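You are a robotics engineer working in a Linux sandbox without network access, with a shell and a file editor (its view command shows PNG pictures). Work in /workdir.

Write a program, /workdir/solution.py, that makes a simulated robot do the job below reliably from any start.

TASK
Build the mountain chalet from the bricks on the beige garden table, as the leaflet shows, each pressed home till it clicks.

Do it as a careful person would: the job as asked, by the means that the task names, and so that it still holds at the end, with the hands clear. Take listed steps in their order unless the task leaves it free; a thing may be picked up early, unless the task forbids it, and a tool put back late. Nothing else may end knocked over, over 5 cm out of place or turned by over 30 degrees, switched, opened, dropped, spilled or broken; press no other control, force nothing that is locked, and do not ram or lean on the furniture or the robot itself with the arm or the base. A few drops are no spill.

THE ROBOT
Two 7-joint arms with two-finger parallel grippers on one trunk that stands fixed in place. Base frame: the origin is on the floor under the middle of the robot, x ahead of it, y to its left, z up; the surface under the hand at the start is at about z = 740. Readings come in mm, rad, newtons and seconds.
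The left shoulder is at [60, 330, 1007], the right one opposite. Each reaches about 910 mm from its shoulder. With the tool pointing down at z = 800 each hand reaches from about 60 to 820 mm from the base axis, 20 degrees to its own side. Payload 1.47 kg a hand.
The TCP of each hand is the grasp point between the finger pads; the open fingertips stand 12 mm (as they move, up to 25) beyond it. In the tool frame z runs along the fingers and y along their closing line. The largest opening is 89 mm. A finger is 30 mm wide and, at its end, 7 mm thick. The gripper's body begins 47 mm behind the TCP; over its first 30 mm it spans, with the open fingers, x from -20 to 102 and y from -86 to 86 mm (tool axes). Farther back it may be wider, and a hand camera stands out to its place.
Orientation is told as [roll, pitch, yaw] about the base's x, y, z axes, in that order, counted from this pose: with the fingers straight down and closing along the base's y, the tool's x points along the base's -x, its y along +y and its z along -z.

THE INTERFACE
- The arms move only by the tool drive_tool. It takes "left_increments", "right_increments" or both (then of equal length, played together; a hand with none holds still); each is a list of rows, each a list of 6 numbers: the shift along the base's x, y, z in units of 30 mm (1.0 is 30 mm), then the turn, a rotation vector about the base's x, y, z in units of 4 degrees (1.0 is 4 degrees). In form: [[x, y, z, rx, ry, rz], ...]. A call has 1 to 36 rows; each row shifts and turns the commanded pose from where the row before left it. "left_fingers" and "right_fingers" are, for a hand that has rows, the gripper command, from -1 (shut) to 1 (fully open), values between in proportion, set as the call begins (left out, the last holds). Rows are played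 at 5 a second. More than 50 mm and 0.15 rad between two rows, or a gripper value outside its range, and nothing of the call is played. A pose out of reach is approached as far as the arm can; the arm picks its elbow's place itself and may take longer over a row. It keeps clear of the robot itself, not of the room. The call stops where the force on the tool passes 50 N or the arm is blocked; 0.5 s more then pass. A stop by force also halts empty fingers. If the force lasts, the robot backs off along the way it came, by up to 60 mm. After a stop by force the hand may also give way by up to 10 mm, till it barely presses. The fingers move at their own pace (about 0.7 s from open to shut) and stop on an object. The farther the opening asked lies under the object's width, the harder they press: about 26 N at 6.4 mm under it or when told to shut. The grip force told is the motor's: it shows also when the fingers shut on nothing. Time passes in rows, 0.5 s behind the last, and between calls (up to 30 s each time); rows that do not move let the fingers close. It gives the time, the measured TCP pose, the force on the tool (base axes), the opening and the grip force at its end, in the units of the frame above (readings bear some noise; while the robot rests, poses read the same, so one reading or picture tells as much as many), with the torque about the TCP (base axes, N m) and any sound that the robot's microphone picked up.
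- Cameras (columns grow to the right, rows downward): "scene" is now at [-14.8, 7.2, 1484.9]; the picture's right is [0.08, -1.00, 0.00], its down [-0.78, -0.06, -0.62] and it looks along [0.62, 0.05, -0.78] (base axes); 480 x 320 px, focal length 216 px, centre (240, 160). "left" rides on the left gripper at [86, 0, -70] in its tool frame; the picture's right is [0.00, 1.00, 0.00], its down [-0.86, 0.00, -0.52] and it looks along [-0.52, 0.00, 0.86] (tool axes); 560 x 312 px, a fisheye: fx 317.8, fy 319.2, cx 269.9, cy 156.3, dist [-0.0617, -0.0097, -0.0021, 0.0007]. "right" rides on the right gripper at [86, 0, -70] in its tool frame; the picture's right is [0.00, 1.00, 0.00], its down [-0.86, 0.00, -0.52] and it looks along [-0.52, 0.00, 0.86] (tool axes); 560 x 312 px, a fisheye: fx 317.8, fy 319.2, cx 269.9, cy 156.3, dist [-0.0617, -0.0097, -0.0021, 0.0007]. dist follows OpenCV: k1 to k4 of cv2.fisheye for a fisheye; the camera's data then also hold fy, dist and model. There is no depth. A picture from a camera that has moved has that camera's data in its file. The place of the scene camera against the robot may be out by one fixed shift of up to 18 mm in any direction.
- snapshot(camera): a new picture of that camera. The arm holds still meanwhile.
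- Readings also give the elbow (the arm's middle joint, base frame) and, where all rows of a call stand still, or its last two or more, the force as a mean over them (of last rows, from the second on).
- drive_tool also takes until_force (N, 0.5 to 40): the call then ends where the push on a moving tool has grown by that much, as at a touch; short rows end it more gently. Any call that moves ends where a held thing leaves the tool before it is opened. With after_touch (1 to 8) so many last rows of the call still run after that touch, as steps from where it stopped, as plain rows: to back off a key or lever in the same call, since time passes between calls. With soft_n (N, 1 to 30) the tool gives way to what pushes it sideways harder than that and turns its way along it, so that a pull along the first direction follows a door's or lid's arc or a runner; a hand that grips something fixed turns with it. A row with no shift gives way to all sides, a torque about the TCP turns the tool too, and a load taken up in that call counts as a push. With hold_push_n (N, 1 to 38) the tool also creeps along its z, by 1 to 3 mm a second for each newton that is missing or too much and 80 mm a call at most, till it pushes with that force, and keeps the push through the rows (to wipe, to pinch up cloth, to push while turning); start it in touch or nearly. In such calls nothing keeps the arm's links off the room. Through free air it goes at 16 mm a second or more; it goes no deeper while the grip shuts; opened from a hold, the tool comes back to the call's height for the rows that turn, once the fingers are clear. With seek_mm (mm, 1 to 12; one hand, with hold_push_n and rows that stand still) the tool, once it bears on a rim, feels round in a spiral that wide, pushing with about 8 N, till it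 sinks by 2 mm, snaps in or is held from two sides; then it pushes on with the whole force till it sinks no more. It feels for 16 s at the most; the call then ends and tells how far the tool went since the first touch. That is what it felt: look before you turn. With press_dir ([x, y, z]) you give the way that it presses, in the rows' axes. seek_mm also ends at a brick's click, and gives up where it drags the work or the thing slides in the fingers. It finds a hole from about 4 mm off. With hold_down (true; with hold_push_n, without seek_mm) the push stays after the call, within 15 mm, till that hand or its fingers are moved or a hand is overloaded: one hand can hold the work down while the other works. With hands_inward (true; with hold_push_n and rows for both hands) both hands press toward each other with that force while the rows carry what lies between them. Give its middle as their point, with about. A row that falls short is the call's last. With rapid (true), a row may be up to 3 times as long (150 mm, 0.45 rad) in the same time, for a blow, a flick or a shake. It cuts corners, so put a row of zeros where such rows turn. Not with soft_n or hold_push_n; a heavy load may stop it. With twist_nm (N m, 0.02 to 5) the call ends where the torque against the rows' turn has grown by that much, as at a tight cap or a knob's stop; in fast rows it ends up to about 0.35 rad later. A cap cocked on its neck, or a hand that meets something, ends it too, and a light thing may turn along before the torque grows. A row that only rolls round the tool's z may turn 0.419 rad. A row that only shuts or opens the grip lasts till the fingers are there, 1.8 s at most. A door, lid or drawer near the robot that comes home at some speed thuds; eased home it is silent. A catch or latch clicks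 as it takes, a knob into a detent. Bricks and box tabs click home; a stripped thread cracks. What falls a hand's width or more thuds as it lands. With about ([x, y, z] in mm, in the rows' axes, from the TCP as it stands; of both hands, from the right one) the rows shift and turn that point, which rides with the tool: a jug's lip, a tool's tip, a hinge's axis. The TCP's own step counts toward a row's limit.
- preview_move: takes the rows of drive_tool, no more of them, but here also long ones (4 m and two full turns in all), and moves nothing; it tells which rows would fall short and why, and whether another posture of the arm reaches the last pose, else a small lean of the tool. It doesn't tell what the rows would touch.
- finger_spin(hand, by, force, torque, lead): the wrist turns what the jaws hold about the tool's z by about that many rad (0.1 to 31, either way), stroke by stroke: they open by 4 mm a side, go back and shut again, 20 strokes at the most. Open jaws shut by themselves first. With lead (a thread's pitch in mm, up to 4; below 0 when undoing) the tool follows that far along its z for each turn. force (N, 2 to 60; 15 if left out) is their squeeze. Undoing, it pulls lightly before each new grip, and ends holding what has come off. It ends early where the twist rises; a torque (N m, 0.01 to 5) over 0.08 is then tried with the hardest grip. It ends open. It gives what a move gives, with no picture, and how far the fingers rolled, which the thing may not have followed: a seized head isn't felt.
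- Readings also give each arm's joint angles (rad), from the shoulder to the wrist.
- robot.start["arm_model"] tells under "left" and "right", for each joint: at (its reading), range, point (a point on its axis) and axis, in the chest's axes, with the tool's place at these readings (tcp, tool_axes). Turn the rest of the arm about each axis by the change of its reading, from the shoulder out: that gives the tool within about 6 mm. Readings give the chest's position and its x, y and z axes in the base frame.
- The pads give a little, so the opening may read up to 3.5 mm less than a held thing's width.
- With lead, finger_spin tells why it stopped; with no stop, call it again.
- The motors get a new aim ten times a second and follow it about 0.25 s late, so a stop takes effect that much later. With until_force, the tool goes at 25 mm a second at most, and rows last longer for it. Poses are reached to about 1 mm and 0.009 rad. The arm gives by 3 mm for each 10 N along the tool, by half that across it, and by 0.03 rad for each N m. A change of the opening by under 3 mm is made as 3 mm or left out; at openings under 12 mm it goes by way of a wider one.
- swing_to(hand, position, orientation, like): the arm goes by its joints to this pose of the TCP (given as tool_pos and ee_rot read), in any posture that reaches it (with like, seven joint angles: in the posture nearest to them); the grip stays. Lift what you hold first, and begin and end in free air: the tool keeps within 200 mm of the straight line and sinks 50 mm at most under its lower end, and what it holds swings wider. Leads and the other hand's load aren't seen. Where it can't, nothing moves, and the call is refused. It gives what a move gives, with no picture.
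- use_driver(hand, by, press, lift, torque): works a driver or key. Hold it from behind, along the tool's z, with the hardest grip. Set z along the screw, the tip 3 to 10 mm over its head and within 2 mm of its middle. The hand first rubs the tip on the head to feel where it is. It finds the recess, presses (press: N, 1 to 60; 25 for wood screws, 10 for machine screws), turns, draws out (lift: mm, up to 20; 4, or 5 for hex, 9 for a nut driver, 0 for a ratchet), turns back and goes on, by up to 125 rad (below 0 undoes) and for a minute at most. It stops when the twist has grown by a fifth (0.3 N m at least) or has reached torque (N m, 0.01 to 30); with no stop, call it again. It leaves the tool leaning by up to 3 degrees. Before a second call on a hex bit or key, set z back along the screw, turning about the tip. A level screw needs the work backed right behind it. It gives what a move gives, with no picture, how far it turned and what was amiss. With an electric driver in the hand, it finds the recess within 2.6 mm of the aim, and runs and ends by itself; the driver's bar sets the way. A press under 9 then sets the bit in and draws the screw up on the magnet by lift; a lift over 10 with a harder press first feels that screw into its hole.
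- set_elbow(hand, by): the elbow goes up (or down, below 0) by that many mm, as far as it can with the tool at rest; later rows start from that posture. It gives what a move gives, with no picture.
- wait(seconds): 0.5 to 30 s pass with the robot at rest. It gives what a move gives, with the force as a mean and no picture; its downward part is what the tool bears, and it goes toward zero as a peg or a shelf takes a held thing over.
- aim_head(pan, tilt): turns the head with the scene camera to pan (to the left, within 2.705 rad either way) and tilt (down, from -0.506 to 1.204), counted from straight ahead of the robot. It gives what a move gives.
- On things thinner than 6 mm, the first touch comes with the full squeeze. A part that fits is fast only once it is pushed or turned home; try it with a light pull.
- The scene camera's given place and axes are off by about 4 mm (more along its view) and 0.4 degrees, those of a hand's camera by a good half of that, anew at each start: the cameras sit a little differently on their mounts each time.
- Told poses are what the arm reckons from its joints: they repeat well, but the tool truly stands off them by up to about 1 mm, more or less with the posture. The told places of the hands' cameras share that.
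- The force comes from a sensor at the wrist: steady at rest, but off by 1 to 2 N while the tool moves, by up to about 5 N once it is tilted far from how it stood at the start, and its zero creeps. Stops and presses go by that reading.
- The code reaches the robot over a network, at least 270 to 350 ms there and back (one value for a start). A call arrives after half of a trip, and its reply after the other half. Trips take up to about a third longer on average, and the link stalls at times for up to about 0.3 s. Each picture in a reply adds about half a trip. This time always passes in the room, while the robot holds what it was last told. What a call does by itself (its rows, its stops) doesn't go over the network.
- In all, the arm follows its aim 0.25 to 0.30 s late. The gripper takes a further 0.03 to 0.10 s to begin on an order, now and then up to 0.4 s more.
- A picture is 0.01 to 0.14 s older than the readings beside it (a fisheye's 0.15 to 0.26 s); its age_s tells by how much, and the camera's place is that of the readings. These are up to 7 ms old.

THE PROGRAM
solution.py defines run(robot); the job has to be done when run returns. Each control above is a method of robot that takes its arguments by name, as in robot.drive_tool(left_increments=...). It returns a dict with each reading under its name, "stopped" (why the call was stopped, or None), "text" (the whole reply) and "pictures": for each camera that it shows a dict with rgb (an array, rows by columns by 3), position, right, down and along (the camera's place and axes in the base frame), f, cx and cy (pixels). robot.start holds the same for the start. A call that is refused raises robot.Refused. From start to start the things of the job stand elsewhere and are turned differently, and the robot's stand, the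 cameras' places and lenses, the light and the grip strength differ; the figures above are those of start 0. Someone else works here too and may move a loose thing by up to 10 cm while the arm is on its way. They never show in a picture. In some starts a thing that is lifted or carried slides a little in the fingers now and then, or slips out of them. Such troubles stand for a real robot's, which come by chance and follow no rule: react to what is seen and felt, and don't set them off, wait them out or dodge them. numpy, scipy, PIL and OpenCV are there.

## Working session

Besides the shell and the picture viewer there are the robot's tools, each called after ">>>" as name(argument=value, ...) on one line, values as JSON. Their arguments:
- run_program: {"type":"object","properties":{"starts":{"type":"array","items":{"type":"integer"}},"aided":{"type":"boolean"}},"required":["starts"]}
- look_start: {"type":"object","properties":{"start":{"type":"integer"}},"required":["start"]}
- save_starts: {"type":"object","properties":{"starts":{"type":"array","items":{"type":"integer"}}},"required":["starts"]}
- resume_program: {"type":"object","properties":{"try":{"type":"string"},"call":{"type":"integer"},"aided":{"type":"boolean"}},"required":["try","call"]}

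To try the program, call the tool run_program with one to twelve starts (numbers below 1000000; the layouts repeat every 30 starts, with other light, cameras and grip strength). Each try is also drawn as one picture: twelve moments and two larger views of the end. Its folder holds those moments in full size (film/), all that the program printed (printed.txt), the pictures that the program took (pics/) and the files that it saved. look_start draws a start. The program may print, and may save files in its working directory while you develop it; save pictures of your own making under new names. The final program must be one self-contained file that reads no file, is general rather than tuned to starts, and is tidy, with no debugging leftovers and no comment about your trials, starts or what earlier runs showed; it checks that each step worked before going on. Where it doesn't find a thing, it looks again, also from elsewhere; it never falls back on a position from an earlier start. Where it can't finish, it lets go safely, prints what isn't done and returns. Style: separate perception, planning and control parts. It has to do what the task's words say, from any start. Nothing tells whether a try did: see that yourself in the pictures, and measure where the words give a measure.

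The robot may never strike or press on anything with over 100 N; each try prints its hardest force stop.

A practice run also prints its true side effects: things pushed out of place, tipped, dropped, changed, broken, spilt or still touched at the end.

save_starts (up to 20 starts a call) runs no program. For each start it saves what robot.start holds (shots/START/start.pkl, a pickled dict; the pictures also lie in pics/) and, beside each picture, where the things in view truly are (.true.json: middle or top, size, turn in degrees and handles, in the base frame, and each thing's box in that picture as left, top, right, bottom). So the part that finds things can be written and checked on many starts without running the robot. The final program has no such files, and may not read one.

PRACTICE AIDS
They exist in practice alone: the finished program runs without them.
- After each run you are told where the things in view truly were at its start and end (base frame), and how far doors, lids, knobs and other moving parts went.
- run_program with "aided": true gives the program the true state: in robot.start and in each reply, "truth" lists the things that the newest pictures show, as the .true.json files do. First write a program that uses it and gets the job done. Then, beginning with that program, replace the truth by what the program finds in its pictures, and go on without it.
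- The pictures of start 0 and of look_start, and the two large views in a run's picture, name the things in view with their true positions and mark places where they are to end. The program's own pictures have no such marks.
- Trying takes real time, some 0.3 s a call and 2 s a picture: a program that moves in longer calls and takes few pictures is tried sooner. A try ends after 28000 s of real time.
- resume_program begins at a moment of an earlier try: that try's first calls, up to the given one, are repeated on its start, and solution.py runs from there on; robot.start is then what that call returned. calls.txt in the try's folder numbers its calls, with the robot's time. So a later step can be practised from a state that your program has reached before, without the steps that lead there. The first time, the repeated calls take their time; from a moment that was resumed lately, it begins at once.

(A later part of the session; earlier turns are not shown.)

```bash
cd /workdir && sed -n 1,270p src/d_find.py
```

```text
SURE_SUPPORT = 0.55
HELD_SUPPORT = 0.45


def grid(*axes):
    return np.stack(np.meshgrid(*axes, indexing="ij"), -1).reshape(-1, len(axes))


def level_shifts(reach, step):
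    steps = np.arange(-reach, reach + 1e-6, step)
    shifts = grid(steps, steps, [0.0])
    return shifts[np.linalg.norm(shifts, axis=1) <= reach + step / 2]


def grown(mask, pixels):
    return ndimage.binary_dilation(mask, iterations=pixels)


class Table:
    """The table top's outline and the leaflet that stands on it, as the survey shows them."""
    CELL = 5.0
    XS, YS = np.arange(200, 1300, CELL), np.arange(-900, 900, CELL)

    def __init__(self, views):
        cells = grid(self.XS, self.YS, [TABLE_Z])
        bare, pale = np.zeros((2, len(cells)))
        for view in views:
            pixels = view.project(cells)
            seen = view.shows(pixels) / np.linalg.norm(cells - view.camera.origin, axis=1) ** 2
            bare += seen * view.read(view.coloured("table"), pixels)
            pale += seen * view.read(view.coloured("white"), pixels)
        bareness = ((bare - pale) / (bare + pale + 1e-9)).reshape(len(self.XS), -1)
        regions, _ = ndimage.label(ndimage.binary_opening(bareness > 0.3, iterations=3))
        top = regions.ravel() == np.bincount(regions.ravel())[1:].argmax() + 1
        self.outline = cv2.convexHull(cells[top, :2].astype(np.float32))[:, 0]
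        self.leaflet = self._find_leaflet(bareness.astype(np.float32))

    def _find_leaflet(self, bareness):
        """The leaflet's foot is a pale strip of its width, with bare table in front and beside."""
        half = LEAFLET.shape.corners[:, 1].max()
        steps = np.arange(-60, 61) * self.CELL
        best = (-np.inf, None)
        for yaw in range(-40, 41, 2):
            depth, side, _ = abs_y(grid(steps, steps, [0.0]) @ turn(z=yaw)).T
            foot = (depth > 0) & (depth < 45)
            front = (depth < 0) & (depth > -30) & (side < half)
            pattern = 1.0 * front - foot * (side < half) + 2.0 * foot * (side > half) * (side < half + 60)
            scores = cv2.filter2D(bareness, -1, pattern.reshape(len(steps), -1), borderType=cv2.BORDER_CONSTANT)
            row, column = np.unravel_index(scores.argmax(), scores.shape)
            if scores[row, column] > best[0]:
                best = scores[row, column], Pose.flat(self.XS[row], self.YS[column], TABLE_Z, yaw)
        return Part(LEAFLET, best[1])

    def margin(self, points):
        """How far inside of the table's edge the points lie."""
        sides = unit(np.roll(self.outline, -1, axis=0) - self.outline)
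        inward = sides[:, ::-1] * (-1, 1)
        return (np.asarray(points)[..., :2] @ inward.T - (self.outline * inward).sum(1)).min(-1)

    def open_top(self, view):
        """The pixels of a view in which things on the table can show."""
        leaflet = view.fill(self.leaflet.pose.outward(LEAFLET.shape.faces[::3]))
        return (self.margin(view.on_plane(TABLE_Z)) > 5) & ~grown(leaflet, 5) & ~view.fingers


def abs_y(points):
    return np.column_stack([points[:, 0], abs(points[:, 1]), points[:, 2]])


def sweep(view, clouds, centre, shifts, yaws):
    """Scores each yaw and shift of some clouds of points by the evidence that they fall on.

    A cloud is a pair of an evidence picture and of points, counted from the centre.
    """
    origins = view.camera.inward(centre + shifts)[:, None].astype(np.float32)
    scores = np.zeros((len(yaws), len(shifts)))
    for evidence, points in clouds:
        framed = np.pad(evidence[1:-1, 1:-1], 1)
        for row, yaw in enumerate(yaws):
            arms = (points @ turn(z=yaw).T @ view.camera.axes).astype(np.float32)
            scores[row] += view.read(framed, view.lens.project(origins + arms)).sum(1)
    return scores / max(1, sum(len(points) for _, points in clouds))


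@dataclass(frozen=True, eq=False)
class Sighting:
    """A loose brick as a picture shows it. Of two sightings, that with less doubt is the better."""
    part: Part
    merit: float
    doubt: float = 0.0
    view: View = None


def same_colour(kind, other):
    return kind.colour == other.colour or {kind.colour, other.colour} == {"white", "grey"}


def halo(part, size):
    return part.middle + size * (part.hull - part.middle)


class Blob:
    """The pixels of a brick's colour among those of a view in which it can show."""

    def __init__(self, view, mask, usable):
        self.view, self.mask, self.usable = view, mask, usable
        self.evidence = np.where(mask, 1.0, -view.bareness - view.coloured("green")) * usable

    def overlap(self, part):
        """How well a brick's outline and the blob agree; gloss may hide some of its colour."""
        inside = np.flatnonzero(self.view.fill(part.hull) & self.usable)
        own = self.mask.flat[inside]
        if own.sum() <= 0.4 * len(inside):
            return 0.0
        spill = np.count_nonzero(self.view.fill(halo(part, 1.5)) & self.mask) - own.sum()
        return np.where(own, 1.0, 0.6 * (1 - self.view.bareness.flat[inside])).sum() / (len(inside) + spill)


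class BrickFinder:
    """Explains the blobs in the usable pixels of a view by bricks that stand on the table."""
    WHITE_OVER_TABLE = -0.78

    def __init__(self, view, usable):
        self.view, self.usable = view, usable

    def find_all(self):
        ground = self.view.on_plane(TABLE_Z + COURSE / 2)
        scale = self.view.lens.focal[0] / np.linalg.norm(ground - self.view.camera.origin, axis=-1)
        unexplained = self.usable.copy()
        for colour in ("red", "blue", "yellow", "brown", "grey"):
            untried = cv2.medianBlur((self.view.coloured(colour) & unexplained).astype(np.uint8), 7)
            while (depth := cv2.distanceTransform(untried, cv2.DIST_L2, 3) / scale).max() > 6:
                seed = ground[np.unravel_index(depth.argmax(), depth.shape)]
                blob = Blob(self.view, self.view.coloured(colour) & unexplained, self.usable)
                fits = [self._fit(blob, guess) for guess in self._guesses(blob, colour, seed)]
                best = max(fits, key=lambda fit: fit.merit, default=None)
                if best and best.merit > 0.9:
                    yield best
                    unexplained &= ~grown(self.view.fill(best.part.hull), 2)
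                untried &= unexplained & (np.linalg.norm(ground - seed, axis=-1) > 18)

    def _guesses(self, blob, colour, seed):
        """The likeliest poses, for each kind of this colour, of a brick that covers the seed."""
        spot = np.append(seed[:2], TABLE_Z)
        shifts = level_shifts(21, 3)
        for kind in (kind for kind in LOOSE_KINDS if kind.colour == colour):
            yaws = np.arange(0, kind.symmetry, 15)
            scores = sweep(self.view, [(blob.evidence, kind.shape.wire)], spot, shifts, yaws)
            guesses = [Part(kind, Pose(spot + shifts[row > row.max() - 0.02].mean(0), turn(z=yaw)))
                       for yaw, row in zip(yaws, scores)]
            rating = np.array([blob.overlap(guess) for guess in guesses])
            peaks = (rating >= np.roll(rating, 1)) & (rating >= np.roll(rating, -1)) & (rating > 0.45)
            yield from (guesses[index] for index in np.argsort(-rating * peaks)[:min(3, peaks.sum())])

    def _fit(self, blob, guess):
        pose, support = fit_pose([self.view], [Part(guess.kind, HERE)], guess.pose,
                                 (5, 5, 0, 0, 0, 12), (4, 2.5, 1.5, 1))
        part = Part(guess.kind, pose)
        merit = support + blob.overlap(part)
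        if part.kind is GREY and merit > support and self._whiteness(blob, part) > self.WHITE_OVER_TABLE:
            part = Part(WHITE, pose)
        return Sighting(part, merit, self.doubt(part) / np.clip(merit / 1.4, 0.1, 1) ** 4, self.view)

    def doubt(self, part):
        """The distance of a brick from the camera, made larger if its outline does not all show."""
        pixels = self.view.project(halo(part, 1.4))
        clearness = np.mean(self.view.frames(pixels) & self.view.read(self.usable, pixels))
        return np.linalg.norm(part.middle - self.view.camera.origin) / max(clearness, 0.1) ** 4

    def _whiteness(self, blob, part):
        around = self.view.whiteness[self.view.fill(halo(part, 2.2)) & self.view.coloured("table")]
        own = self.view.whiteness[self.view.fill(part.hull) & blob.mask]
        return np.median(own) - (np.median(around) if len(around) else 0.0)


class StrayFinder:
    """Finds, in several views, a brick of a known kind that may lie any way up and on other things."""
    SPACE = (np.arange(280, 1000, 7.0), np.arange(-700, 700, 7.0), np.arange(8, 150, 7.0) + TABLE_Z)
    TURNS = Rotation.from_euler("yxz", grid(range(0, 360, 15), range(-90, 91, 15), range(0, 360, 15)),
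                                degrees=True).as_matrix()
    CELL = 2.0

    def __init__(self, kind, table, structure, loose):
        self.kind, self.table, self.structure, self.loose = kind, table, structure, loose
        self.middle = Pose(kind.shape.height / 2 * UP, np.eye(3))
        self.blobs = []
        self.votes = 0.0

    def add(self, view):
        """Takes in a view. Its blob is what has the brick's colour and belongs to nothing known."""
        usable = self.table.open_top(view)
        for part in (*self.loose, *(part for part in self.structure if same_colour(part.kind, self.kind))):
            usable &= ~grown(view.fill(part.hull), 2)
        self.blobs.append(Blob(view, view.coloured(self.kind.colour) & usable, usable))
        votes = self._evidence(self.blobs[-1], grid(*self.SPACE)).reshape([len(axis) for axis in self.SPACE])
        self.votes = self.votes + ndimage.gaussian_filter(votes, 0.9, mode="nearest").ravel()

    def _evidence(self, blob, points):
        """How much a blob speaks for the brick's filling each of the points."""
        values = blob.view.read(np.pad(blob.evidence[1:-1, 1:-1], 1), blob.view.project(points))
        claimed = np.flatnonzero(values > 0)
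        values[claimed] *= blob.view.unhidden(points[claimed], self.structure)
        return values

    def spot(self, near):
        """Where the brick most likely lies, and about how many of the views show it there."""
        cells = grid(*self.SPACE)
        cost = (cells[:, 2] - TABLE_Z) / 400 + np.linalg.norm(cells[:, :2] - near[:2], axis=1) / 300
        best = np.where(self.votes > 0.6, self.votes - cost, -np.inf).argmax()
        return (cells[best], self.votes[best]) if self.votes[best] > 0.6 else (near, 0.0)

    def fit(self, spot):
        """The brick near the spot, with its merit. Its outline is much alike when turned over."""
        self.blobs = [blob for blob in self.blobs if self._evidence(blob, spot + self.kind.shape.wire).max() > 0]
        fits = [self._refined(pose) for pose in self._guesses(spot)]
        centred = max(fits, key=lambda fit: fit.merit).part.pose @ self.middle
        fits += [self._refined(centred @ Pose(np.zeros(3), turn(*180 * axis)) @ self.middle.inverse())
                 for axis in np.eye(3)]
        return max(fits, key=lambda fit: fit.merit)

    def _guesses(self, spot):
        """Lets the brick, in each of its turns, climb to where the views speak most for it."""
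        steps = np.arange(-32, 33) * self.CELL
        cells = spot + grid(steps, steps, steps)
        room = np.mean([self._evidence(blob, cells) for blob in self.blobs], axis=0)
        room[cells[:, 2] < TABLE_Z - 1] = -1
        for part in self.structure:
            room[part.kind.shape.distance(part.pose.inward(cells)) < -1] = -1
        room = ndimage.gaussian_filter(room.reshape([len(steps)] * 3), 0.8).ravel()
        strides = np.array([len(steps) ** 2, len(steps), 1])
        points = self.middle.inward(np.vstack([self.kind.shape.wire, self.kind.shape.faces[::9]]))
        offsets = np.round(points @ self.TURNS.transpose(0, 2, 1) / self.CELL).astype(int) @ strides
        places, moves = np.full(len(offsets), len(room) // 2), np.concatenate([[0], strides, -strides])
        for stride in (2, 2, 2, 2, 2, 1, 1, 1):
            scores = np.array([room[(places + stride * move)[:, None] + offsets].mean(1) for move in moves])
            places += stride * moves[scores.argmax(0)]
        poses = [Pose(cells[places[index]], self.TURNS[index]) @ self.middle.inverse()
                 for index in np.argsort(-scores.max(0))[:500]]
        distinct = []
        for pose in sorted(poses, key=self._overlap, reverse=True):
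            if len(distinct) < 40 and not any((pose @ symmetry).near(other, 8, 18)
                                              for other in distinct for symmetry in symmetries(self.kind)):
                distinct.append(pose)
        return distinct

    def _overlap(self, pose):
        return np.mean([blob.overlap(Part(self.kind, pose)) for blob in self.blobs])

    def _refined(self, pose):
        for reaches in ((4, 3, 2), (1.5, 1, 0.8)):
            pose, support = fit_pose([blob.view for blob in self.blobs], [Part(self.kind, HERE)], pose,
                                     (4, 4, 4, 8, 8, 8), reaches, [*self.structure, *self.loose])
        return Sighting(Part(self.kind, pose), support + self._overlap(pose))


@dataclass(frozen=True, eq=False)
class SiteFit:
    """A pose of the plate, with how well edges and colours bear it out and how much of it shows."""
    pose: Pose
    support: float
    agreement: float
    shown: float

    @property
    def merit(self):
        return self.support + 2 * self.agreement

    @property
```

```bash
cd /workdir && sed -n 270,515p src/d_find.py
```

```text
    @property
    def likely(self):
        return self.agreement > 0.65 and self.shown > 0.3

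    @property
    def exact(self):
        return self.agreement > 0.65 and self.support > SURE_SUPPORT


class SiteFinder:
    """Finds the site in a view: the plate with the bricks that are built on it."""
    SURROUND = np.array([point for point in grid(np.arange(-72, 73, 4), np.arange(-56, 57, 4), [0.0])
                         if abs(point[0]) == 72 or abs(point[1]) == 56])

    def __init__(self, view, parts, usable, blockers=(), height_doubt=1.0):
        self.view, self.parts, self.usable, self.blockers = view, parts, usable, blockers
        self.height_doubt = height_doubt

    def track(self, guess):
        """Finds it near where it was. The studs look alike, so it is also tried one stud aside."""
        fit = self.fit(guess)
        unmoved = fit.exact and fit.pose.near(guess, 5, 2)
        if not fit.exact:
            fit = max(fit, self.fit(self._align(guess, 22, 10)), key=lambda found: found.merit)
        aside = [fit.pose @ Pose(PITCH * direction(angle), np.eye(3)) for angle in range(0, 360, 90)]
        rivals = [self.fit(pose) for pose in aside if self.rate(pose).agreement > fit.agreement - 0.1]
        return max([fit, *rivals], key=lambda found: found.merit + 0.3 * (unmoved and found is fit))

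    def search(self):
        """Finds it anywhere in the picture, from its green; None if there is none."""
        green = ndimage.binary_opening(self.view.coloured("green") & self.usable)
        regions, count = ndimage.label(grown(green, 4))
        if not count:
            return None
        green &= regions == np.bincount(regions.ravel())[1:].argmax() + 1
        spot = np.median(self.view.on_plane(TABLE_Z + PLATE_HEIGHT, green), axis=0)
        guesses = [self._align(self._align(Pose.flat(*spot[:2], TABLE_Z, yaw), 50, 25), 12, 8)
                   for yaw in range(0, 180 if len(self.parts) == 1 else 360, 45)]
        return max(map(self.fit, guesses), key=lambda found: found.merit)

    def rate(self, pose, support=0.0):
        values, shown = [], []
        for evidence, points in self._clouds(pose):
            pixels = self.view.project(points)
            values.append(self.view.read(evidence, pixels))
            shown.append(self.view.frames(pixels) & self.view.read(self.usable, pixels))
        values, shown = np.concatenate(values), np.concatenate(shown)
        return SiteFit(pose, support, values[shown].sum() / max(shown.sum(), 30), shown.mean())

    def _clouds(self, pose):
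        """For each colour, the evidence for it and the points that should show it.

        The glossy walls of the bricks may mirror the plate, so green does not speak against them.
        """
        view, scene = self.view, [*self.blockers, *(part.within(pose) for part in self.parts)]
        green = view.coloured("green")
        clouds = [(np.where(green, -3.0, 1.0), pose.outward(self.SURROUND))]
        for colour, wall in itertools.product(sorted({part.kind.colour for part in self.parts}), (False, True)):
            points = [(pose @ part.pose).outward(part.kind.shape.faces[part.kind.shape.on_wall == wall][::3])
                      for part in self.parts if part.kind.colour == colour]
            evidence = np.where(view.coloured(colour) | green & wall, 1.0, np.minimum(-view.bareness - green, -0.4))
            clouds.append((evidence, np.vstack(points)))
        return [(evidence * self.usable, points[view.unhidden(points, scene)]) for evidence, points in clouds]

    def _align(self, guess, reach, turn_reach):
        """Shifts and turns the guess till its colours fall on those of the picture."""
        clouds = [(evidence, points - guess.origin) for evidence, points in self._clouds(guess)]
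        shift, yaw = np.zeros(3), 0.0
        while reach > 2:
            shifts, yaws = shift + level_shifts(reach, reach / 4), yaw + np.linspace(-1, 1, 5) * turn_reach
            scores = sweep(self.view, clouds, guess.origin, shifts, yaws)
            row, column = np.unravel_index(scores.argmax(), scores.shape)
            shift, yaw = shifts[column], yaws[row]
            reach, turn_reach = reach / 2.5, turn_reach / 2.5
        return guess.nudged(np.array([*shift, 0, 0, yaw]))

    def fit(self, guess, tilt_doubt=0.4):
        pose = guess
        for reaches in ((4, 3, 2), (1.5, 1, 0.8)):
            level = Pose.flat(*pose.origin[:2], TABLE_Z, pose.yaw)
            spreads = (5, 5, self.height_doubt, tilt_doubt, tilt_doubt, 4)
            pose, support = fit_pose([self.view], self.parts, level, spreads, reaches, self.blockers, level.step_to(pose))
        return self.rate(pose, support)


def fit_held(view, kind, expected, blockers=()):
    """Fits the brick between the fingers; gives its pose in the tool's frame and its support.

    The pads fix all but its shift along the tool's x and z and its turn about the tool's y. One
    picture tells a small turn badly from a shift, and the studs look alike after a shift by one of
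    them, so a turn or a long shift has to fit clearly better to count.
    """
    body = [Part(kind, HERE)]
    in_camera = view.camera.inverse() @ view.tool
    own = view.coloured(kind.colour)

    def refined(start, turn_doubt):
        track = Track(view, body, view.tool @ expected.nudged(start), blockers)
        change = adjust([track], lambda change: [in_camera @ expected.nudged(change)],
                        (4, 0.4, 3, 0.2, turn_doubt, 0.2), (3, 2, 1.2, 0.8), start)
        return expected.nudged(change), track.support(in_camera @ expected.nudged(change))

    def coverage(start):
        return view.read(own, view.project((view.tool @ expected.nudged(start)).outward(kind.shape.wire))).mean()

    def merit(found):
        return found[1] - 0.03 * max(abs(found[0].origin[0] - expected.origin[0]) - 4, 0)

    def best(turns, count, turn_doubt):
        starts = grid(np.arange(-12, 13, 3), [0], np.arange(-9, 16, 3), [0], turns, [0])
        starts = sorted(starts, key=lambda start: coverage(start) - 0.004 * np.linalg.norm(start))[-count:]
        return max((refined(start, turn_doubt) for start in [np.zeros(6), *starts]), key=merit)

    unturned = best([0], 10, 0.15)
    if unturned[1] > 0.72:
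        return unturned
    turned = best(np.arange(-36, 37, 6), 25, 5.0)
    return turned if merit(turned) > merit(unturned) + 0.12 else unturned


def calibrate_mount(tools, sights, mount, site):
    """Corrects a hand camera's pose on its tool from the site's pose in several of its pictures."""
    def misses(change):
        placed = site.nudged(np.array([*change[6:8], 0, *change[8:]])).inverse()
        errors = [placed @ tool @ mount.nudged(change[:6]) @ sight for tool, sight in zip(tools, sights)]
        return np.concatenate([change / (2, 2, 3, 0.25, 0.25, 0.25, 10, 10, 0.2, 0.2, 10),
                               *(error.origin / 0.3 for error in errors),
                               *(error.rotation / 0.15 for error in errors)])

    return mount.nudged(least_squares(misses, np.zeros(11)).x[:6])


class World:
    """What is known of the table: the leaflet, the site, what is built, and the loose bricks.

    A stray is a brick that has fallen or been missed, and is not known to stand on the table.
    """
    TRUSTED_DOUBT = 450

    def __init__(self, table):
        self.table = table
        self.site = None
        self.site_lost = True
        self.built = []
        self.sightings = []
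        self.strays = []

    @property
    def loose(self):
        return [sighting.part for sighting in self.sightings]

    @property
    def structure(self):
        return [part.within(self.site) for part in (BARE_PLATE, *self.built)] if self.site else []

    @property
    def height(self):
        """How high the house is by now."""
        return (BARE_PLATE, *self.built)[-1].hull[:, 2].max()

    def sighting_of(self, brick):
        return next(sighting for sighting in self.sightings if sighting.part is brick)

    def forget(self, brick):
        self.sightings = [sighting for sighting in self.sightings if sighting.part is not brick]
        self.strays = [stray for stray in self.strays if stray is not brick]

    def expect(self, brick):
        self.sightings.append(Sighting(brick, 0.0, self.TRUSTED_DOUBT))

    def site_finder(self, view, held=None, height_doubt=1.0):
        usable = self.table.open_top(view)
        if held:
            usable &= ~grown(view.fill(held.hull), 3)
        return SiteFinder(view, [BARE_PLATE, *self.built], usable, [held] if held else [], height_doubt)

    def stray_finder(self, kind):
        return StrayFinder(kind, self.table, self.structure, self.loose)

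    def place_site(self, pose):
        """Takes a new pose of the plate. A bare one looks alike from both sides and keeps its front."""
        former = self.site.yaw if self.site else -90.0
        yaw = pose.yaw if self.built else former + wrap(pose.yaw - former, 180)
        self.site, self.site_lost = Pose.flat(*pose.origin[:2], TABLE_Z, yaw), False

    def locate_site(self, view, held=None, height_doubt=1.0):
        """Measures the site's pose in a close view; None if the view does not show it exactly."""
        finder = self.site_finder(view, held, height_doubt)
        fit = finder.track(self.site)
        if not fit.exact:
            fit = finder.search()
        if not (fit and fit.likely):
            return None
        self.place_site(fit.pose)
        return fit.pose @ Pose.flat(0, 0, 0, self.site.yaw - fit.pose.yaw) if fit.exact else None

    def site_hangs(self, view, held, rise):
        """Whether the site has come along with the brick in the hand, which has just risen so far."""
        finder = self.site_finder(view, held, height_doubt=4.0)
        fits = [finder.fit(self.site.shifted(height * UP), tilt_doubt=2.0) for height in (0, rise)]
        site = max(fits, key=lambda found: found.merit).pose
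        return site.outward(self.site.inward(held.pose.origin))[2] - held.pose.origin[2] > rise / 2

    def standoff(self, view, seat):
        """How far above its place the brick stands that was set on a seat; None if it is not there."""
        site = self.locate_site(view, seat.within(self.site))
        if not site:
            return None
        place, others = site @ seat.pose, [part.within(site) for part in (BARE_PLATE, *self.built)]
        fits = [fit_pose([view], [Part(seat.kind, HERE)], place, (0.2, 0.2, 4, 0.3, 0.3, 0.1), (2, 1.2, 0.8), others,
                         np.array([0, 0, height, 0, 0, 0])) for height in (0, STUD_HEIGHT)]
        pose, support = max(fits, key=lambda found: found[1])
        return pose.origin[2] - place.origin[2] if support > SURE_SUPPORT else None

    def observe(self, view):
        finder = self.site_finder(view)
        self._update_site(finder)
        usable = finder.usable
        for part in (*self.structure[1:], *self.strays):
            usable = usable & ~grown(view.fill(part.hull), 3)
        self._update_bricks(BrickFinder(view, usable))

    def _update_site(self, finder):
        """Gives up the site's known place only if the view clearly speaks against it."""
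        view = finder.view
        green, to_beat = view.coloured("green") & finder.usable, -np.inf
        if not self.site_lost:
            check = max(finder.rate(self.site), finder.fit(self.site), key=lambda found: found.merit)
            green &= ~grown(view.fill(self.structure[0].hull), 8)
            self.site_lost, to_beat = check.shown > 0.5 and check.agreement < 0.2, check.merit + 0.6
        if self.site_lost or ndimage.binary_erosion(green, iterations=2).sum() > 150:
            fit = finder.search()
            if fit and fit.likely and (self.site_lost or fit.shown > 0.6 and fit.merit > to_beat):
                self.place_site(fit.pose)

    def _update_bricks(self, finder):
        fresh = [sighting for sighting in finder.find_all() if sighting.doubt < 2500]
        kept = []
        for old in self.sightings:
            rivals = [new for new in fresh if np.linalg.norm(new.part.middle - old.part.middle) < 24]
            if any(new.doubt < max(old.doubt, self.TRUSTED_DOUBT) for new in rivals):
                continue
            if rivals or finder.doubt(old.part) > min(old.doubt + 150, self.TRUSTED_DOUBT):
                kept.append(old)
                fresh = [new for new in fresh if new not in rivals]
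        self.sightings = kept + fresh
```

```bash
cd /workdir && sed -n 1,260p src/e_plan.py
```

```text
# ---------------------------------------------------------------------------------------------
# Planning
# ---------------------------------------------------------------------------------------------

SIDES = {"left": 1, "right": -1}
SHOULDERS = {side: np.array([60.0, 330.0 * sign, 1007.0]) for side, sign in SIDES.items()}
TOOL_LENGTH = 247.0
WRIST_OFFSET = 76.0
SHORTEST_STRETCH, LONGEST_STRETCH = 280.0, 637.0
WIDEST_TWIST = 160.0
FULL_OPENING = 88.8
FINGERTIP_HEIGHT = 7.0
CARRY_HEIGHT = 34.0
HOVER_HEIGHT = 32.0
RELEASE_ROOM = 10.0


def tool_pose(position, heading, lean=0.0):
    """A hand whose camera looks along the heading; leaning raises the camera's side."""
    return Pose(np.array(position, float), turn(z=heading) @ turn(y=lean) @ FINGERS_DOWN)


PARKED = {side: tool_pose((300, 480 * sign, 1000), 85 * sign) for side, sign in SIDES.items()}
PARKED_POSTURE = np.radians([-15, -40, -12, 145, -9, 75, -115])
SURVEY = [(side, tool_pose((x, y * sign, 1030), heading * sign, -14))
          for side, sign in SIDES.items() for x, y, heading in ((410, 110, 0), (390, 370, 35))]


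def heading_of(tool):
    return bearing(tool.axes[:, 1]) - 90


def twist_of(side, tool):
    """How far the last joint is turned, about: zero when the camera looks back at the shoulder."""
    return wrap(heading_of(tool) - bearing(tool.origin - SHOULDERS[side]) - 180)


def twisted(side, position, twist, lean=0.0):
    return tool_pose(position, twist + bearing(position - SHOULDERS[side]) + 180, lean)


def wrist_of(side, tool):
    """The wrist's middle: it stands off the tool's axis, toward the shoulder."""
    return tool.outward(WRIST_OFFSET * unit(LEVEL * tool.inward(SHOULDERS[side])) - TOOL_LENGTH * UP)


def stretch_of(side, tool):
    return float(np.linalg.norm(wrist_of(side, tool) - SHOULDERS[side]))


def reaches(side, tool, spare=0.0):
    steep = tool.axes[2, 2] < -np.cos(np.radians(20))
    return (SIDES[side] * tool.origin[1] > -280
            and SHORTEST_STRETCH < stretch_of(side, tool) < LONGEST_STRETCH - spare
            and abs(twist_of(side, tool)) < (WIDEST_TWIST if steep else 85) - spare / 2)


def drawn_in(side, tool, distance):
    return tool.shifted(-distance * direction(bearing(tool.origin - SHOULDERS[side])))


def within_reach(side, tool):
    while stretch_of(side, tool) > LONGEST_STRETCH + 3:
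        tool = drawn_in(side, tool, 4)
    return tool


def backed(tool, distance):
    return tool.shifted(-distance * tool.axes[:, 2])


def between(side, start, end, shares):
    """Poses on the straight way from start to end; the hand turns the way its last joint can."""
    twists = [twist_of(side, tool) for tool in (start, end)]
    tilts = [Pose(tool.origin, turn(z=-heading_of(tool)) @ tool.axes @ FINGERS_DOWN).rotation
             for tool in (start, end)]
    for share in shares:
        origin, twist, tilt = ((1 - share) * a + share * b for a, b in ((start.origin, end.origin), twists, tilts))
        yield Pose(origin, twisted(side, origin, twist).axes @ FINGERS_DOWN @ turn(*tilt) @ FINGERS_DOWN)


def turning(side, start, end):
    """The angle that the hand turns through on the way from start to end, at most."""
    poses = list(between(side, start, end, np.linspace(0, 1, 5)))
    return 4 * max(np.linalg.norm((a.inverse() @ b).rotation) for a, b in zip(poses, poses[1:]))


class Hand:
    """Boxes, in the tool's frame, that hold the gripper at some opening and the brick in it."""

    def __init__(self, opening, held=None):
        tip, pad = fingertip_reach(opening), opening / 2
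        boxes = [((-20, -pad - 42, -77), (20, pad + 42, tip - 50)),
                 ((20, -35, -110), (102, 35, -47)),
                 ((-42, -pad - 42, -150), (42, pad + 42, -70)),
                 ((-52, -52, -300), (52, 52, -150))]
        for x, inner, outer, top, bottom in ((15, pad, pad + 7, tip - 18, tip),
                                             (16, pad, pad + 13, tip - 38, tip - 18),
                                             (19, pad - 3, pad + 30, tip - 55, tip - 32)):
            boxes += [((-x, inner, top), (x, outer, bottom)), ((-x, -outer, top), (x, -inner, bottom))]
        if held:
            boxes.append((held.hull.min(0), held.hull.max(0)))
        low, high = np.array(boxes, float).transpose(1, 0, 2)
        self.middles, self.halves = (low + high) / 2, (high - low) / 2

    def distances(self, points):
        outside = np.maximum(abs(points[:, None] - self.middles) - self.halves, 0)
        return np.sqrt((outside ** 2).sum(-1).min(1))

    def height(self, tool):
        """How far its lowest point lies above the table."""
        return (tool.outward(self.middles)[:, 2] - self.halves @ abs(tool.axes[2])).min() - TABLE_Z


class Obstacles:
    """Parts that the hand has to keep clear of; the leaflet's place is known less well."""
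    FAR = 25.0

    def __init__(self, parts):
        self.parts = list(parts)
        self.skins = [part.pose.outward(part.kind.shape.skin) for part in self.parts]
        self.middles = np.array([skin.mean(0) for skin in self.skins])
        self.radii = np.array([np.linalg.norm(skin - skin.mean(0), axis=1).max() for skin in self.skins])

    def gaps(self, hand, tool):
        gaps = np.full(len(self.parts), self.FAR)
        for index in np.flatnonzero(hand.distances(tool.inward(self.middles)) < self.radii + self.FAR):
            points = tool.inward(self.skins[index])
            points = points[(abs(points[:, :2]) < 135).all(1)]
            doubt = 7.0 if self.parts[index].kind is LEAFLET else 0.0
            gaps[index] = hand.distances(points).min(initial=self.FAR + doubt) - doubt
        return gaps

    def gap(self, hand, tool):
        return self.gaps(hand, tool).min()


def plan_route(side, start, goal, hand, obstacles):
    """Waypoints to the goal that keep clear of the obstacles and pass above any loose brick."""
    leaving, arriving = (min(12.0, obstacles.gap(hand, tool) - 1) for tool in (start, goal))
    passing = min(max(leaving, 5.0), max(arriving, 2.0))
    rises = [max(0.0, CARRY_HEIGHT - hand.height(tool)) for tool in (start, goal)]
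    heights = [tool.origin[2] + rise for tool, rise in zip((start, goal), rises)]

    def clear(first, last, margin, floor):
        count = int(max(np.linalg.norm(last.origin - first.origin) / 10, turning(side, first, last) / 5)) + 2
        return all(obstacles.gap(hand, tool) >= margin and hand.height(tool) > floor
                   for tool in between(side, first, last, np.linspace(0, 1, count)))

    detours = sorted(itertools.product((-np.inf, 0, 30, 60, 100, 150), (0, 50, 100, 170)),
                     key=lambda detour: max(detour[0], -10) + 0.8 * detour[1])
    for rise, retreat in detours:
        crossing = [within_reach(side, tool.shifted((max(height, max(heights) + rise) - tool.origin[2]) * UP))
                    for tool, height in zip((start, goal), heights)]
        if retreat:
            crossing[1:1] = [drawn_in(side, tool, min(retreat, flat_distance(tool.origin, SHOULDERS[side]) - 300))
                             for tool in crossing]
        route = [start, *crossing, goal]
        margins = [min(leaving, passing), *[passing] * (len(crossing) - 1), min(passing, arriving)]
        floors = [-np.inf, *[CARRY_HEIGHT - 6] * (len(crossing) - 1), -np.inf]
        if all(map(clear, route, route[1:], margins, floors)):
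            return route[1:]
    return None


@dataclass(frozen=True, eq=False)
class Grip:
    """A way to take a brick: the hand's pose, its opening before and after, and the brick in it."""
    side: str
    tool: Pose
    opening: float
    width: float
    held: Part
    slop: float = 0.0
    cost: float = 0.0

    @property
    def square(self):
        """Whether the brick sits level and in the middle, with the fingertips clear of the studs below."""
        pose = self.held.pose
        clearance = pose.origin[2] - fingertip_reach(self.width)
        return pose.tilt > 176 and abs(pose.origin[0]) < 5.5 and STUD_HEIGHT + 0.5 < clearance < 14


@dataclass(frozen=True, eq=False)
class Move:
    """A brick's way from the table to its seat or, with no seat, to a better place on the table."""
    brick: Part
    grip: Grip
    release: Pose
    seat: Part = None


def width_along(kind, axis):
    return float(np.ptp(kind.shape.hull @ axis))


def turns_left(brick):
    """How often a brick that is let go like this has yet to be turned over till it stands."""
    on_lip = brick.kind is SLOPE and brick.pose.axes[2, 0] < -0.3
    return 0 if brick.pose.tilt < 55 else 1 if abs(brick.pose.tilt - 90) < 18 and not on_lip else 2


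def laying(grip, lean):
    """The tool with this lean that has its brick as low over the origin as it can, and a cost.

    The cost grows with how far the brick then tips and drops when it is let go.
    """
    tool = tool_pose(TABLE_Z * UP, 0, lean)
    brick = grip.held.within(tool)
    rise = TABLE_Z - brick.hull[:, 2].min()
    drop = max(0.0, 1 - Hand(grip.opening).height(tool) - rise)
    tipping = abs(brick.pose.tilt - (0, 90, brick.pose.tilt)[turns_left(brick)])
    return tool.shifted((rise + drop) * UP - LEVEL * brick.middle), tipping / 10 + drop / 2 + abs(lean) / 15


class Planner:
    """Chooses the next move from what the world shows now."""
    LEANS = (0, 12, 24, 34, 42, 50)
    TURNING_LEANS = (0, 15, -15, 30, -25, 45, -32, 56)

    def __init__(self, world):
        self.world = world
        self.failures = []
        self.leaflet = world.table.leaflet
        self.only_leaflet = Obstacles([self.leaflet])

    def obstacles(self, without=None, structure=None):
        loose = [brick for brick in (*self.world.loose, *self.world.strays) if brick is not without]
        return Obstacles([self.leaflet, *(structure or self.world.structure), *loose])

    def can_go(self, side, tool, spare=0.0):
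        wrist = wrist_of(side, tool)
        floor = self.world.height if flat_distance(wrist, self.world.site.origin) < 130 else COURSE
        return reaches(side, tool, spare) and wrist[2] > TABLE_Z + floor + 70 and not any(
            side == other and flat_distance(tool.origin, pose.origin) < 15 and tool.near(pose, 90, 8)
            for other, pose in self.failures)

    def seatings(self, seat, site=None, spare=0.0):
        """The hands that can fill a seat, with the tool's pose in the brick's frame; the best first.

        The fingers hold the brick a little to its outer side, clear of its neighbour.
        """
        place = (site or self.world.site) @ seat.pose
        outward = seat.pose.axes[0] * np.sign(seat.pose.origin[0])
        width = width_along(seat.kind, (0, 1, 0))
        hand = Hand(width + RELEASE_ROOM)
        options = []
        for side, heading in itertools.product(SIDES, range(0, 360, min(180, seat.kind.symmetry))):
            local = tool_pose((FINGERTIP_HEIGHT + fingertip_reach(width)) * UP + 1.5 * outward, heading)
            tool = place @ local
            if (all(self.can_go(side, backed(tool, height), spare) for height in (0, HOVER_HEIGHT))
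                    and self.only_leaflet.gap(hand, tool) > 3 + spare):
                cost = (max(abs(twist_of(side, tool)) - 120, 0) / 20 + max(stretch_of(side, tool) - 580, 0) / 25
                        - direction(heading) @ outward)
                options.append((cost, side, local))
        return [option[1:] for option in sorted(options, key=lambda option: option[0])]
```

```bash
cd /workdir && sed -n 260,508p src/e_plan.py
```

```text
    def workable(self, seats, site=None, spare=0.0):
        return all(self.seatings(seat, site, spare) for seat in seats)

    def next_move(self, seat, favourite=None):
        """The move that brings a brick of the seat's kind to it, or nearer; None if there is none."""
        def rank(brick):
            favoured = favourite and flat_distance(brick.middle, favourite.middle) < 25
            return 0 if favoured else flat_distance(brick.middle, self.world.site.origin)

        bricks = sorted((brick for brick in self.world.loose if brick.kind is seat.kind), key=rank)
        ways = (self._direct, self._staged, lambda brick, _: self._unblocked(brick, self.grips),
                lambda *task: self._staged(*task, awkward=True))
        move = next(filter(None, (way(brick, seat) for way in ways for brick in bricks)), None)
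        return move and move.seat and self._rescue(move) or move

    def _clear_grip(self, side, tool, aligned, brick, obstacles, slop=0.0, gap=2.0):
        """The grip at this pose with the widest opening that fits between the obstacles, if any."""
        if not (self.can_go(side, tool) and reaches(side, backed(tool, 30), -3)):
            return None
        held = brick.within(aligned.inverse())
        width = float(np.ptp(held.hull[:, 1]))
        for room in (14, 8):
            opening = width + room + 0.5 * abs(slop)
            hand = Hand(opening)
            if hand.height(tool) > 1 and all(obstacles.gap(hand, backed(tool, back)) > gap for back in (0, 25)):
                return Grip(side, tool, opening, width, held, slop)
        return None

    def _direct(self, brick, seat, seatings=None, obstacles=None, gap=2.0):
        obstacles = obstacles or self.obstacles(without=brick)
        for side, local in seatings or self.seatings(seat):
            poses = [brick.pose @ symmetry for symmetry in symmetries(brick.kind)]
            for pose in sorted(poses, key=lambda pose: abs(twist_of(side, pose @ local))):
                grip = self._clear_grip(side, pose @ local, pose @ local, Part(brick.kind, pose), obstacles, gap=gap)
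                if grip:
                    return Move(brick, grip, self.world.site @ seat.pose @ local, seat)
        return None

    def grips(self, brick, obstacles, awkward=False):
        """All ways to take a brick off the table, the surest first."""
        options = []
        for axis, lean, slop, flip, side in itertools.product((1, 0), self.LEANS, (0, -10, 10, -20, 20), (0, 180), SIDES):
            by_lip = brick.kind is SLOPE and axis == 0
            if by_lip and not awkward:
                continue
            heading = bearing(brick.pose.axes[:, axis]) - 90 + flip
            sine = np.sin(np.radians(lean))
            tip = brick.middle - 11 * sine * direction(heading)
            tip[2] = TABLE_Z + (2 + 15 * sine if by_lip else max(FINGERTIP_HEIGHT, 3 + 15 * sine))
            aligned = backed(tool_pose(tip, heading, lean), fingertip_reach(width_along(brick.kind, np.eye(3)[axis])))
            pivot = Pose.flat(*brick.middle)
            tool = pivot @ Pose.flat(0, 0, 0, slop) @ pivot.inverse() @ aligned
            if reaches(side, tool):
                cost = lean / 10 + abs(slop) / 5 + 0.3 * (axis == 0) + 10 * by_lip + stretch_of(side, tool) / 500
                options.append((cost, side, tool, aligned, slop))
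        for _, side, tool, aligned, slop in sorted(options, key=lambda option: option[0]):
            grip = self._clear_grip(side, tool, aligned, brick, obstacles, slop)
            if grip:
                yield grip

    def _spots(self, brick, keep_out=()):
        """Free places on the table, those on the way from the brick to the site first."""
        spots = grid(np.arange(380, 800, 20), np.arange(-600, 601, 20), [TABLE_Z])
        others = [*(other.middle for other in self.world.loose if other is not brick), *keep_out]
        room = np.linalg.norm(spots[:, None, :2] - np.reshape(others, (-1, 3))[:, :2], axis=-1).min(1, initial=200)
        from_site = np.linalg.norm(spots - self.world.site.origin, axis=1)
        cost = np.linalg.norm(spots - brick.middle, axis=1) + from_site + 12 * np.maximum(90 - room, 0)
        free = (room > 62) & (from_site > 125) & (self.world.table.margin(spots) > 55)
        return spots[free][np.argsort(cost[free])]

    def set_down(self, brick, grips, seat, keep_out=()):
        """A move with one of the grips to a place from which the brick can go straight to the seat."""
        seatings = self.seatings(seat)
        house = [part.within(self.world.site) for part in (BARE_PLATE, *CHALET)]
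        now, later = self.obstacles(without=brick), self.obstacles(without=brick, structure=house)
        spots = self._spots(brick, keep_out)
        for grip in itertools.islice(grips, 6):
            hand = Hand(grip.opening, grip.held)
            resting = Pose.flat(*brick.middle[:2], TABLE_Z).inverse() @ grip.tool
            yaws = sorted(range(-180, 180, 20), key=abs)
            for spot, yaw in itertools.product(spots, yaws):
                tool = Pose.flat(*spot, yaw) @ resting
                laid = grip.held.within(tool)
                if (self.can_go(grip.side, tool, 10)
                        and any(reaches(side, laid.pose @ symmetry @ local, 24)
                                for side, local in seatings for symmetry in symmetries(brick.kind))
                        and now.gap(hand, tool) > 8 and self._direct(laid, seat, seatings, later, gap=9)):
                    return Move(brick, grip, tool)
        return None

    def _staged(self, brick, seat, awkward=False):
        return self.set_down(brick, self.grips(brick, self.obstacles(without=brick), awkward), seat)

    def clear_away(self, brick, keep_out=()):
        """A move that takes a brick out of the way, to where it will be handy later."""
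        seats = [seat for seat in CHALET if seat.kind is brick.kind and seat not in self.world.built]
        return seats and self.set_down(brick, self.grips(brick, self.obstacles(without=brick)), seats[0], keep_out)

    def _unblocked(self, brick, grips):
        """A move that takes away a loose brick which is in the way of the grips on this one."""
        fixed = Obstacles([self.leaflet, *self.world.structure])
        around = self.obstacles(without=brick)
        for grip in itertools.islice(grips(brick, fixed), 4):
            gaps = around.gaps(Hand(grip.opening), grip.tool)
            for other in itertools.compress(around.parts, gaps < 4):
                move = other in self.world.loose and self.clear_away(other, [brick.middle])
                if move:
                    return move
        return None

    def _rescue(self, move):
        """A move that takes away a loose brick which the house would shut in once the seat is filled."""
        grown_house = Obstacles([self.leaflet, *self.world.structure, move.seat.within(self.world.site)])
        for brick in self.world.loose:
            if (brick is not move.brick and flat_distance(brick.middle, self.world.site.origin) < 190
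                    and not any(grip.slop == 0 for grip in self.grips(brick, grown_house))):
                rescue = self.clear_away(brick)
                if rescue:
                    return rescue
        return None

    def better_site(self, seats):
        """The nearest place for the plate at which all these seats can be filled with ease."""
        site, table = self.world.site, self.world.table
        shifts = level_shifts(140, 10)
        for shift in shifts[np.argsort(np.linalg.norm(shifts, axis=1))]:
            moved = site.shifted(shift)
            corners = moved.outward(PLATE.shape.corners)
            if (shift[0] <= 0 and table.margin(corners).min() > 40 and self.workable(seats[::-1], moved, 9)
                    and LEAFLET.shape.distance(self.leaflet.pose.inward(corners)).min() > 10):
                return moved
        return None

    def _holds(self, brick, obstacles):
        """All ways to take a brick that lies anyhow, closing along one of its edges; the surest first."""
        options = []
        for axis, sign, lean, across, depth, side in itertools.product(
                range(3), (1, -1), self.TURNING_LEANS, (0, -8, 8), (4, -1), SIDES):
            line = sign * brick.pose.axes[:, axis]
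            roll = np.degrees(np.arcsin(np.clip(line[2], -1, 1)))
            axes = turn(z=bearing(line) - 90) @ turn(x=roll) @ turn(y=lean) @ FINGERS_DOWN
            reach = fingertip_reach(width_along(brick.kind, np.eye(3)[axis]))
            tool = Pose(Pose(brick.middle, axes).outward((across, 0, depth - reach)), axes)
            if abs(roll) < 38 and reaches(side, tool):
                uneven = axis == 2 or axis == 0 and brick.kind is SLOPE
                cost = abs(lean) / 15 + abs(across) / 3 + (depth < 0) + 3 * uneven + stretch_of(side, tool) / 300
                options.append((cost, side, tool))
        for cost, side, tool in sorted(options, key=lambda option: option[0]):
            grip = self._clear_grip(side, tool, tool, brick, obstacles)
            if grip:
                yield replace(grip, cost=cost)

    def _releases(self, grip, tool, brick):
        """The places on the open table, near to a brick, for a tool as it is laying its own."""
        obstacles, hand = self.obstacles(without=brick), Hand(grip.opening, grip.held)
        for spot, yaw in itertools.product(self._spots(brick), sorted(range(-180, 180, 30), key=abs)):
            release = Pose.flat(*spot[:2], 0, heading_of(grip.tool) + yaw) @ tool
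            if self.can_go(grip.side, release, 50) and all(
                    obstacles.gap(hand, backed(release, back)) > 12 for back in (0, 30, 60)):
                yield release

    def put_away(self, grip, tool):
        """Where a hand can lay down the brick that it holds, as nearly upright as it can."""
        layings = sorted((laying(grip, lean) for lean in self.TURNING_LEANS),
                         key=lambda option: (turns_left(grip.held.within(option[0])), option[1]))
        releases = (self._releases(grip, option[0], grip.held.within(tool)) for option in layings)
        return next(itertools.chain.from_iterable(releases), None)

    def _turned_over(self, brick, obstacles):
        options = []
        for grip, lean in itertools.product(self._holds(brick, obstacles), self.TURNING_LEANS):
            tool, cost = laying(grip, lean)
            left = turns_left(grip.held.within(tool))
            if left < max(turns_left(brick), 1):
                options.append(((left, grip.cost + cost), grip, tool))
        moves = (Move(brick, grip, release) for _, grip, tool in sorted(options, key=lambda option: option[0])[:10]
                 for release in self._releases(grip, tool, brick))
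        return next(moves, None)

    def righting(self, brick):
        """A move that stands a stray brick on the open table, or is a step toward that.

        If it cannot be turned over where it lies, it is first carried to a place where it can.
        """
        obstacles = self.obstacles(without=brick)
        move = self._turned_over(brick, obstacles)
        if move:
            return move
        for grip in itertools.islice(self._holds(brick, obstacles), 3):
            tool, _ = laying(grip, np.degrees(np.arcsin(grip.tool.axes[2, 0])))
            for release in itertools.islice(self._releases(grip, tool, brick), 0, 400, 11):
                laid = grip.held.within(release)
                if self._turned_over(laid.shifted((TABLE_Z - laid.hull[:, 2].min()) * UP), obstacles):
                    return Move(brick, grip, release)
        return self._unblocked(brick, self._holds)

    def press_hold(self, seat, heading):
        """The pose of shut fingers on the studs of a brick that is home, turned least from the heading."""
        place = self.world.site @ seat.pose
        top = place.outward(seat.kind.shape.studs.mean(0) * (0.5, 1, 1)) + (STUD_HEIGHT + fingertip_reach(0)) * UP
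        return tool_pose(top, place.yaw + 90 * round((heading - place.yaw) / 90))

    def drag_hold(self, shift):
        """A hand and its pose with shut fingers on the site, from which it can draw the site along."""
        hand, site = Hand(0.0), self.world.site
        spots = [(x, y, PLATE_HEIGHT) for x in range(-48, 49, 16) for y in range(-32, 33, 16)]
        spots += [seat.pose.outward(seat.kind.shape.studs.mean(0)) for seat in self.world.built[:3]]
        spots = site.outward(spots) + (STUD_HEIGHT + fingertip_reach(0)) * UP
        obstacles = Obstacles([self.leaflet, *self.world.structure])
        ahead = site.origin + 30 * unit(shift)
        for spot in sorted(spots, key=lambda spot: flat_distance(spot, ahead)):
            for side, twist in itertools.product(sorted(SIDES, key=lambda side: -SIDES[side] * spot[1]),
                                                 (-120, 120, -80, 80, -40, 40, 0)):
                tool = twisted(side, spot, twist)
                if (all(self.can_go(side, pose, 2) for pose in (backed(tool, 20), tool.shifted(shift)))
                        and obstacles.gap(hand, backed(tool, 6)) > 5):
                    return side, tool
        return None

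    def in_the_way(self, target):
        """The loose bricks that the plate would meet on its way to the target."""
        site = self.world.site
        poses = [site.shifted(share * (target.origin - site.origin)) for share in (0.25, 0.5, 0.75, 1)]
        return [brick for brick in self.world.loose
                if any(PLATE.shape.distance(pose.inward(brick.hull)).min() < 6 for pose in poses)]

    def lookouts(self, spot):
        """Hands and poses to search from: first near the spot, then all over the table."""
        near = [(spot, twist, 150) for twist in (-140, 100)]
        far = [(np.array([x, y]), twist, 170) for twist in (-150, 110) for y in range(-500, 501, 200) for x in (520, 740)]
        for number, (place, twist, height) in enumerate(near + far):
            if number == len(near):
                yield from SURVEY
            side = "left" if place[1] > 0 else "right"
            tool = self.viewpoint(side, place, SIDES[side] * twist, height)
            if tool:
                yield side, tool

    def viewpoint(self, side, spot, twist, height, ahead=20.0):
        """A pose from which the hand's camera sees the spot, as near over it as the arm can go."""
        obstacles, hand = self.obstacles(), Hand(FULL_OPENING)
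        over = twisted(side, np.array([*spot[:2], TABLE_Z + height]), twist)
        over = over.shifted(ahead * direction(heading_of(over)))
        for distance in range(0, 300, 10):
            tool = drawn_in(side, over, distance)
            if self.can_go(side, tool) and obstacles.gap(hand, tool) > 15:
                return tool
        return None
```

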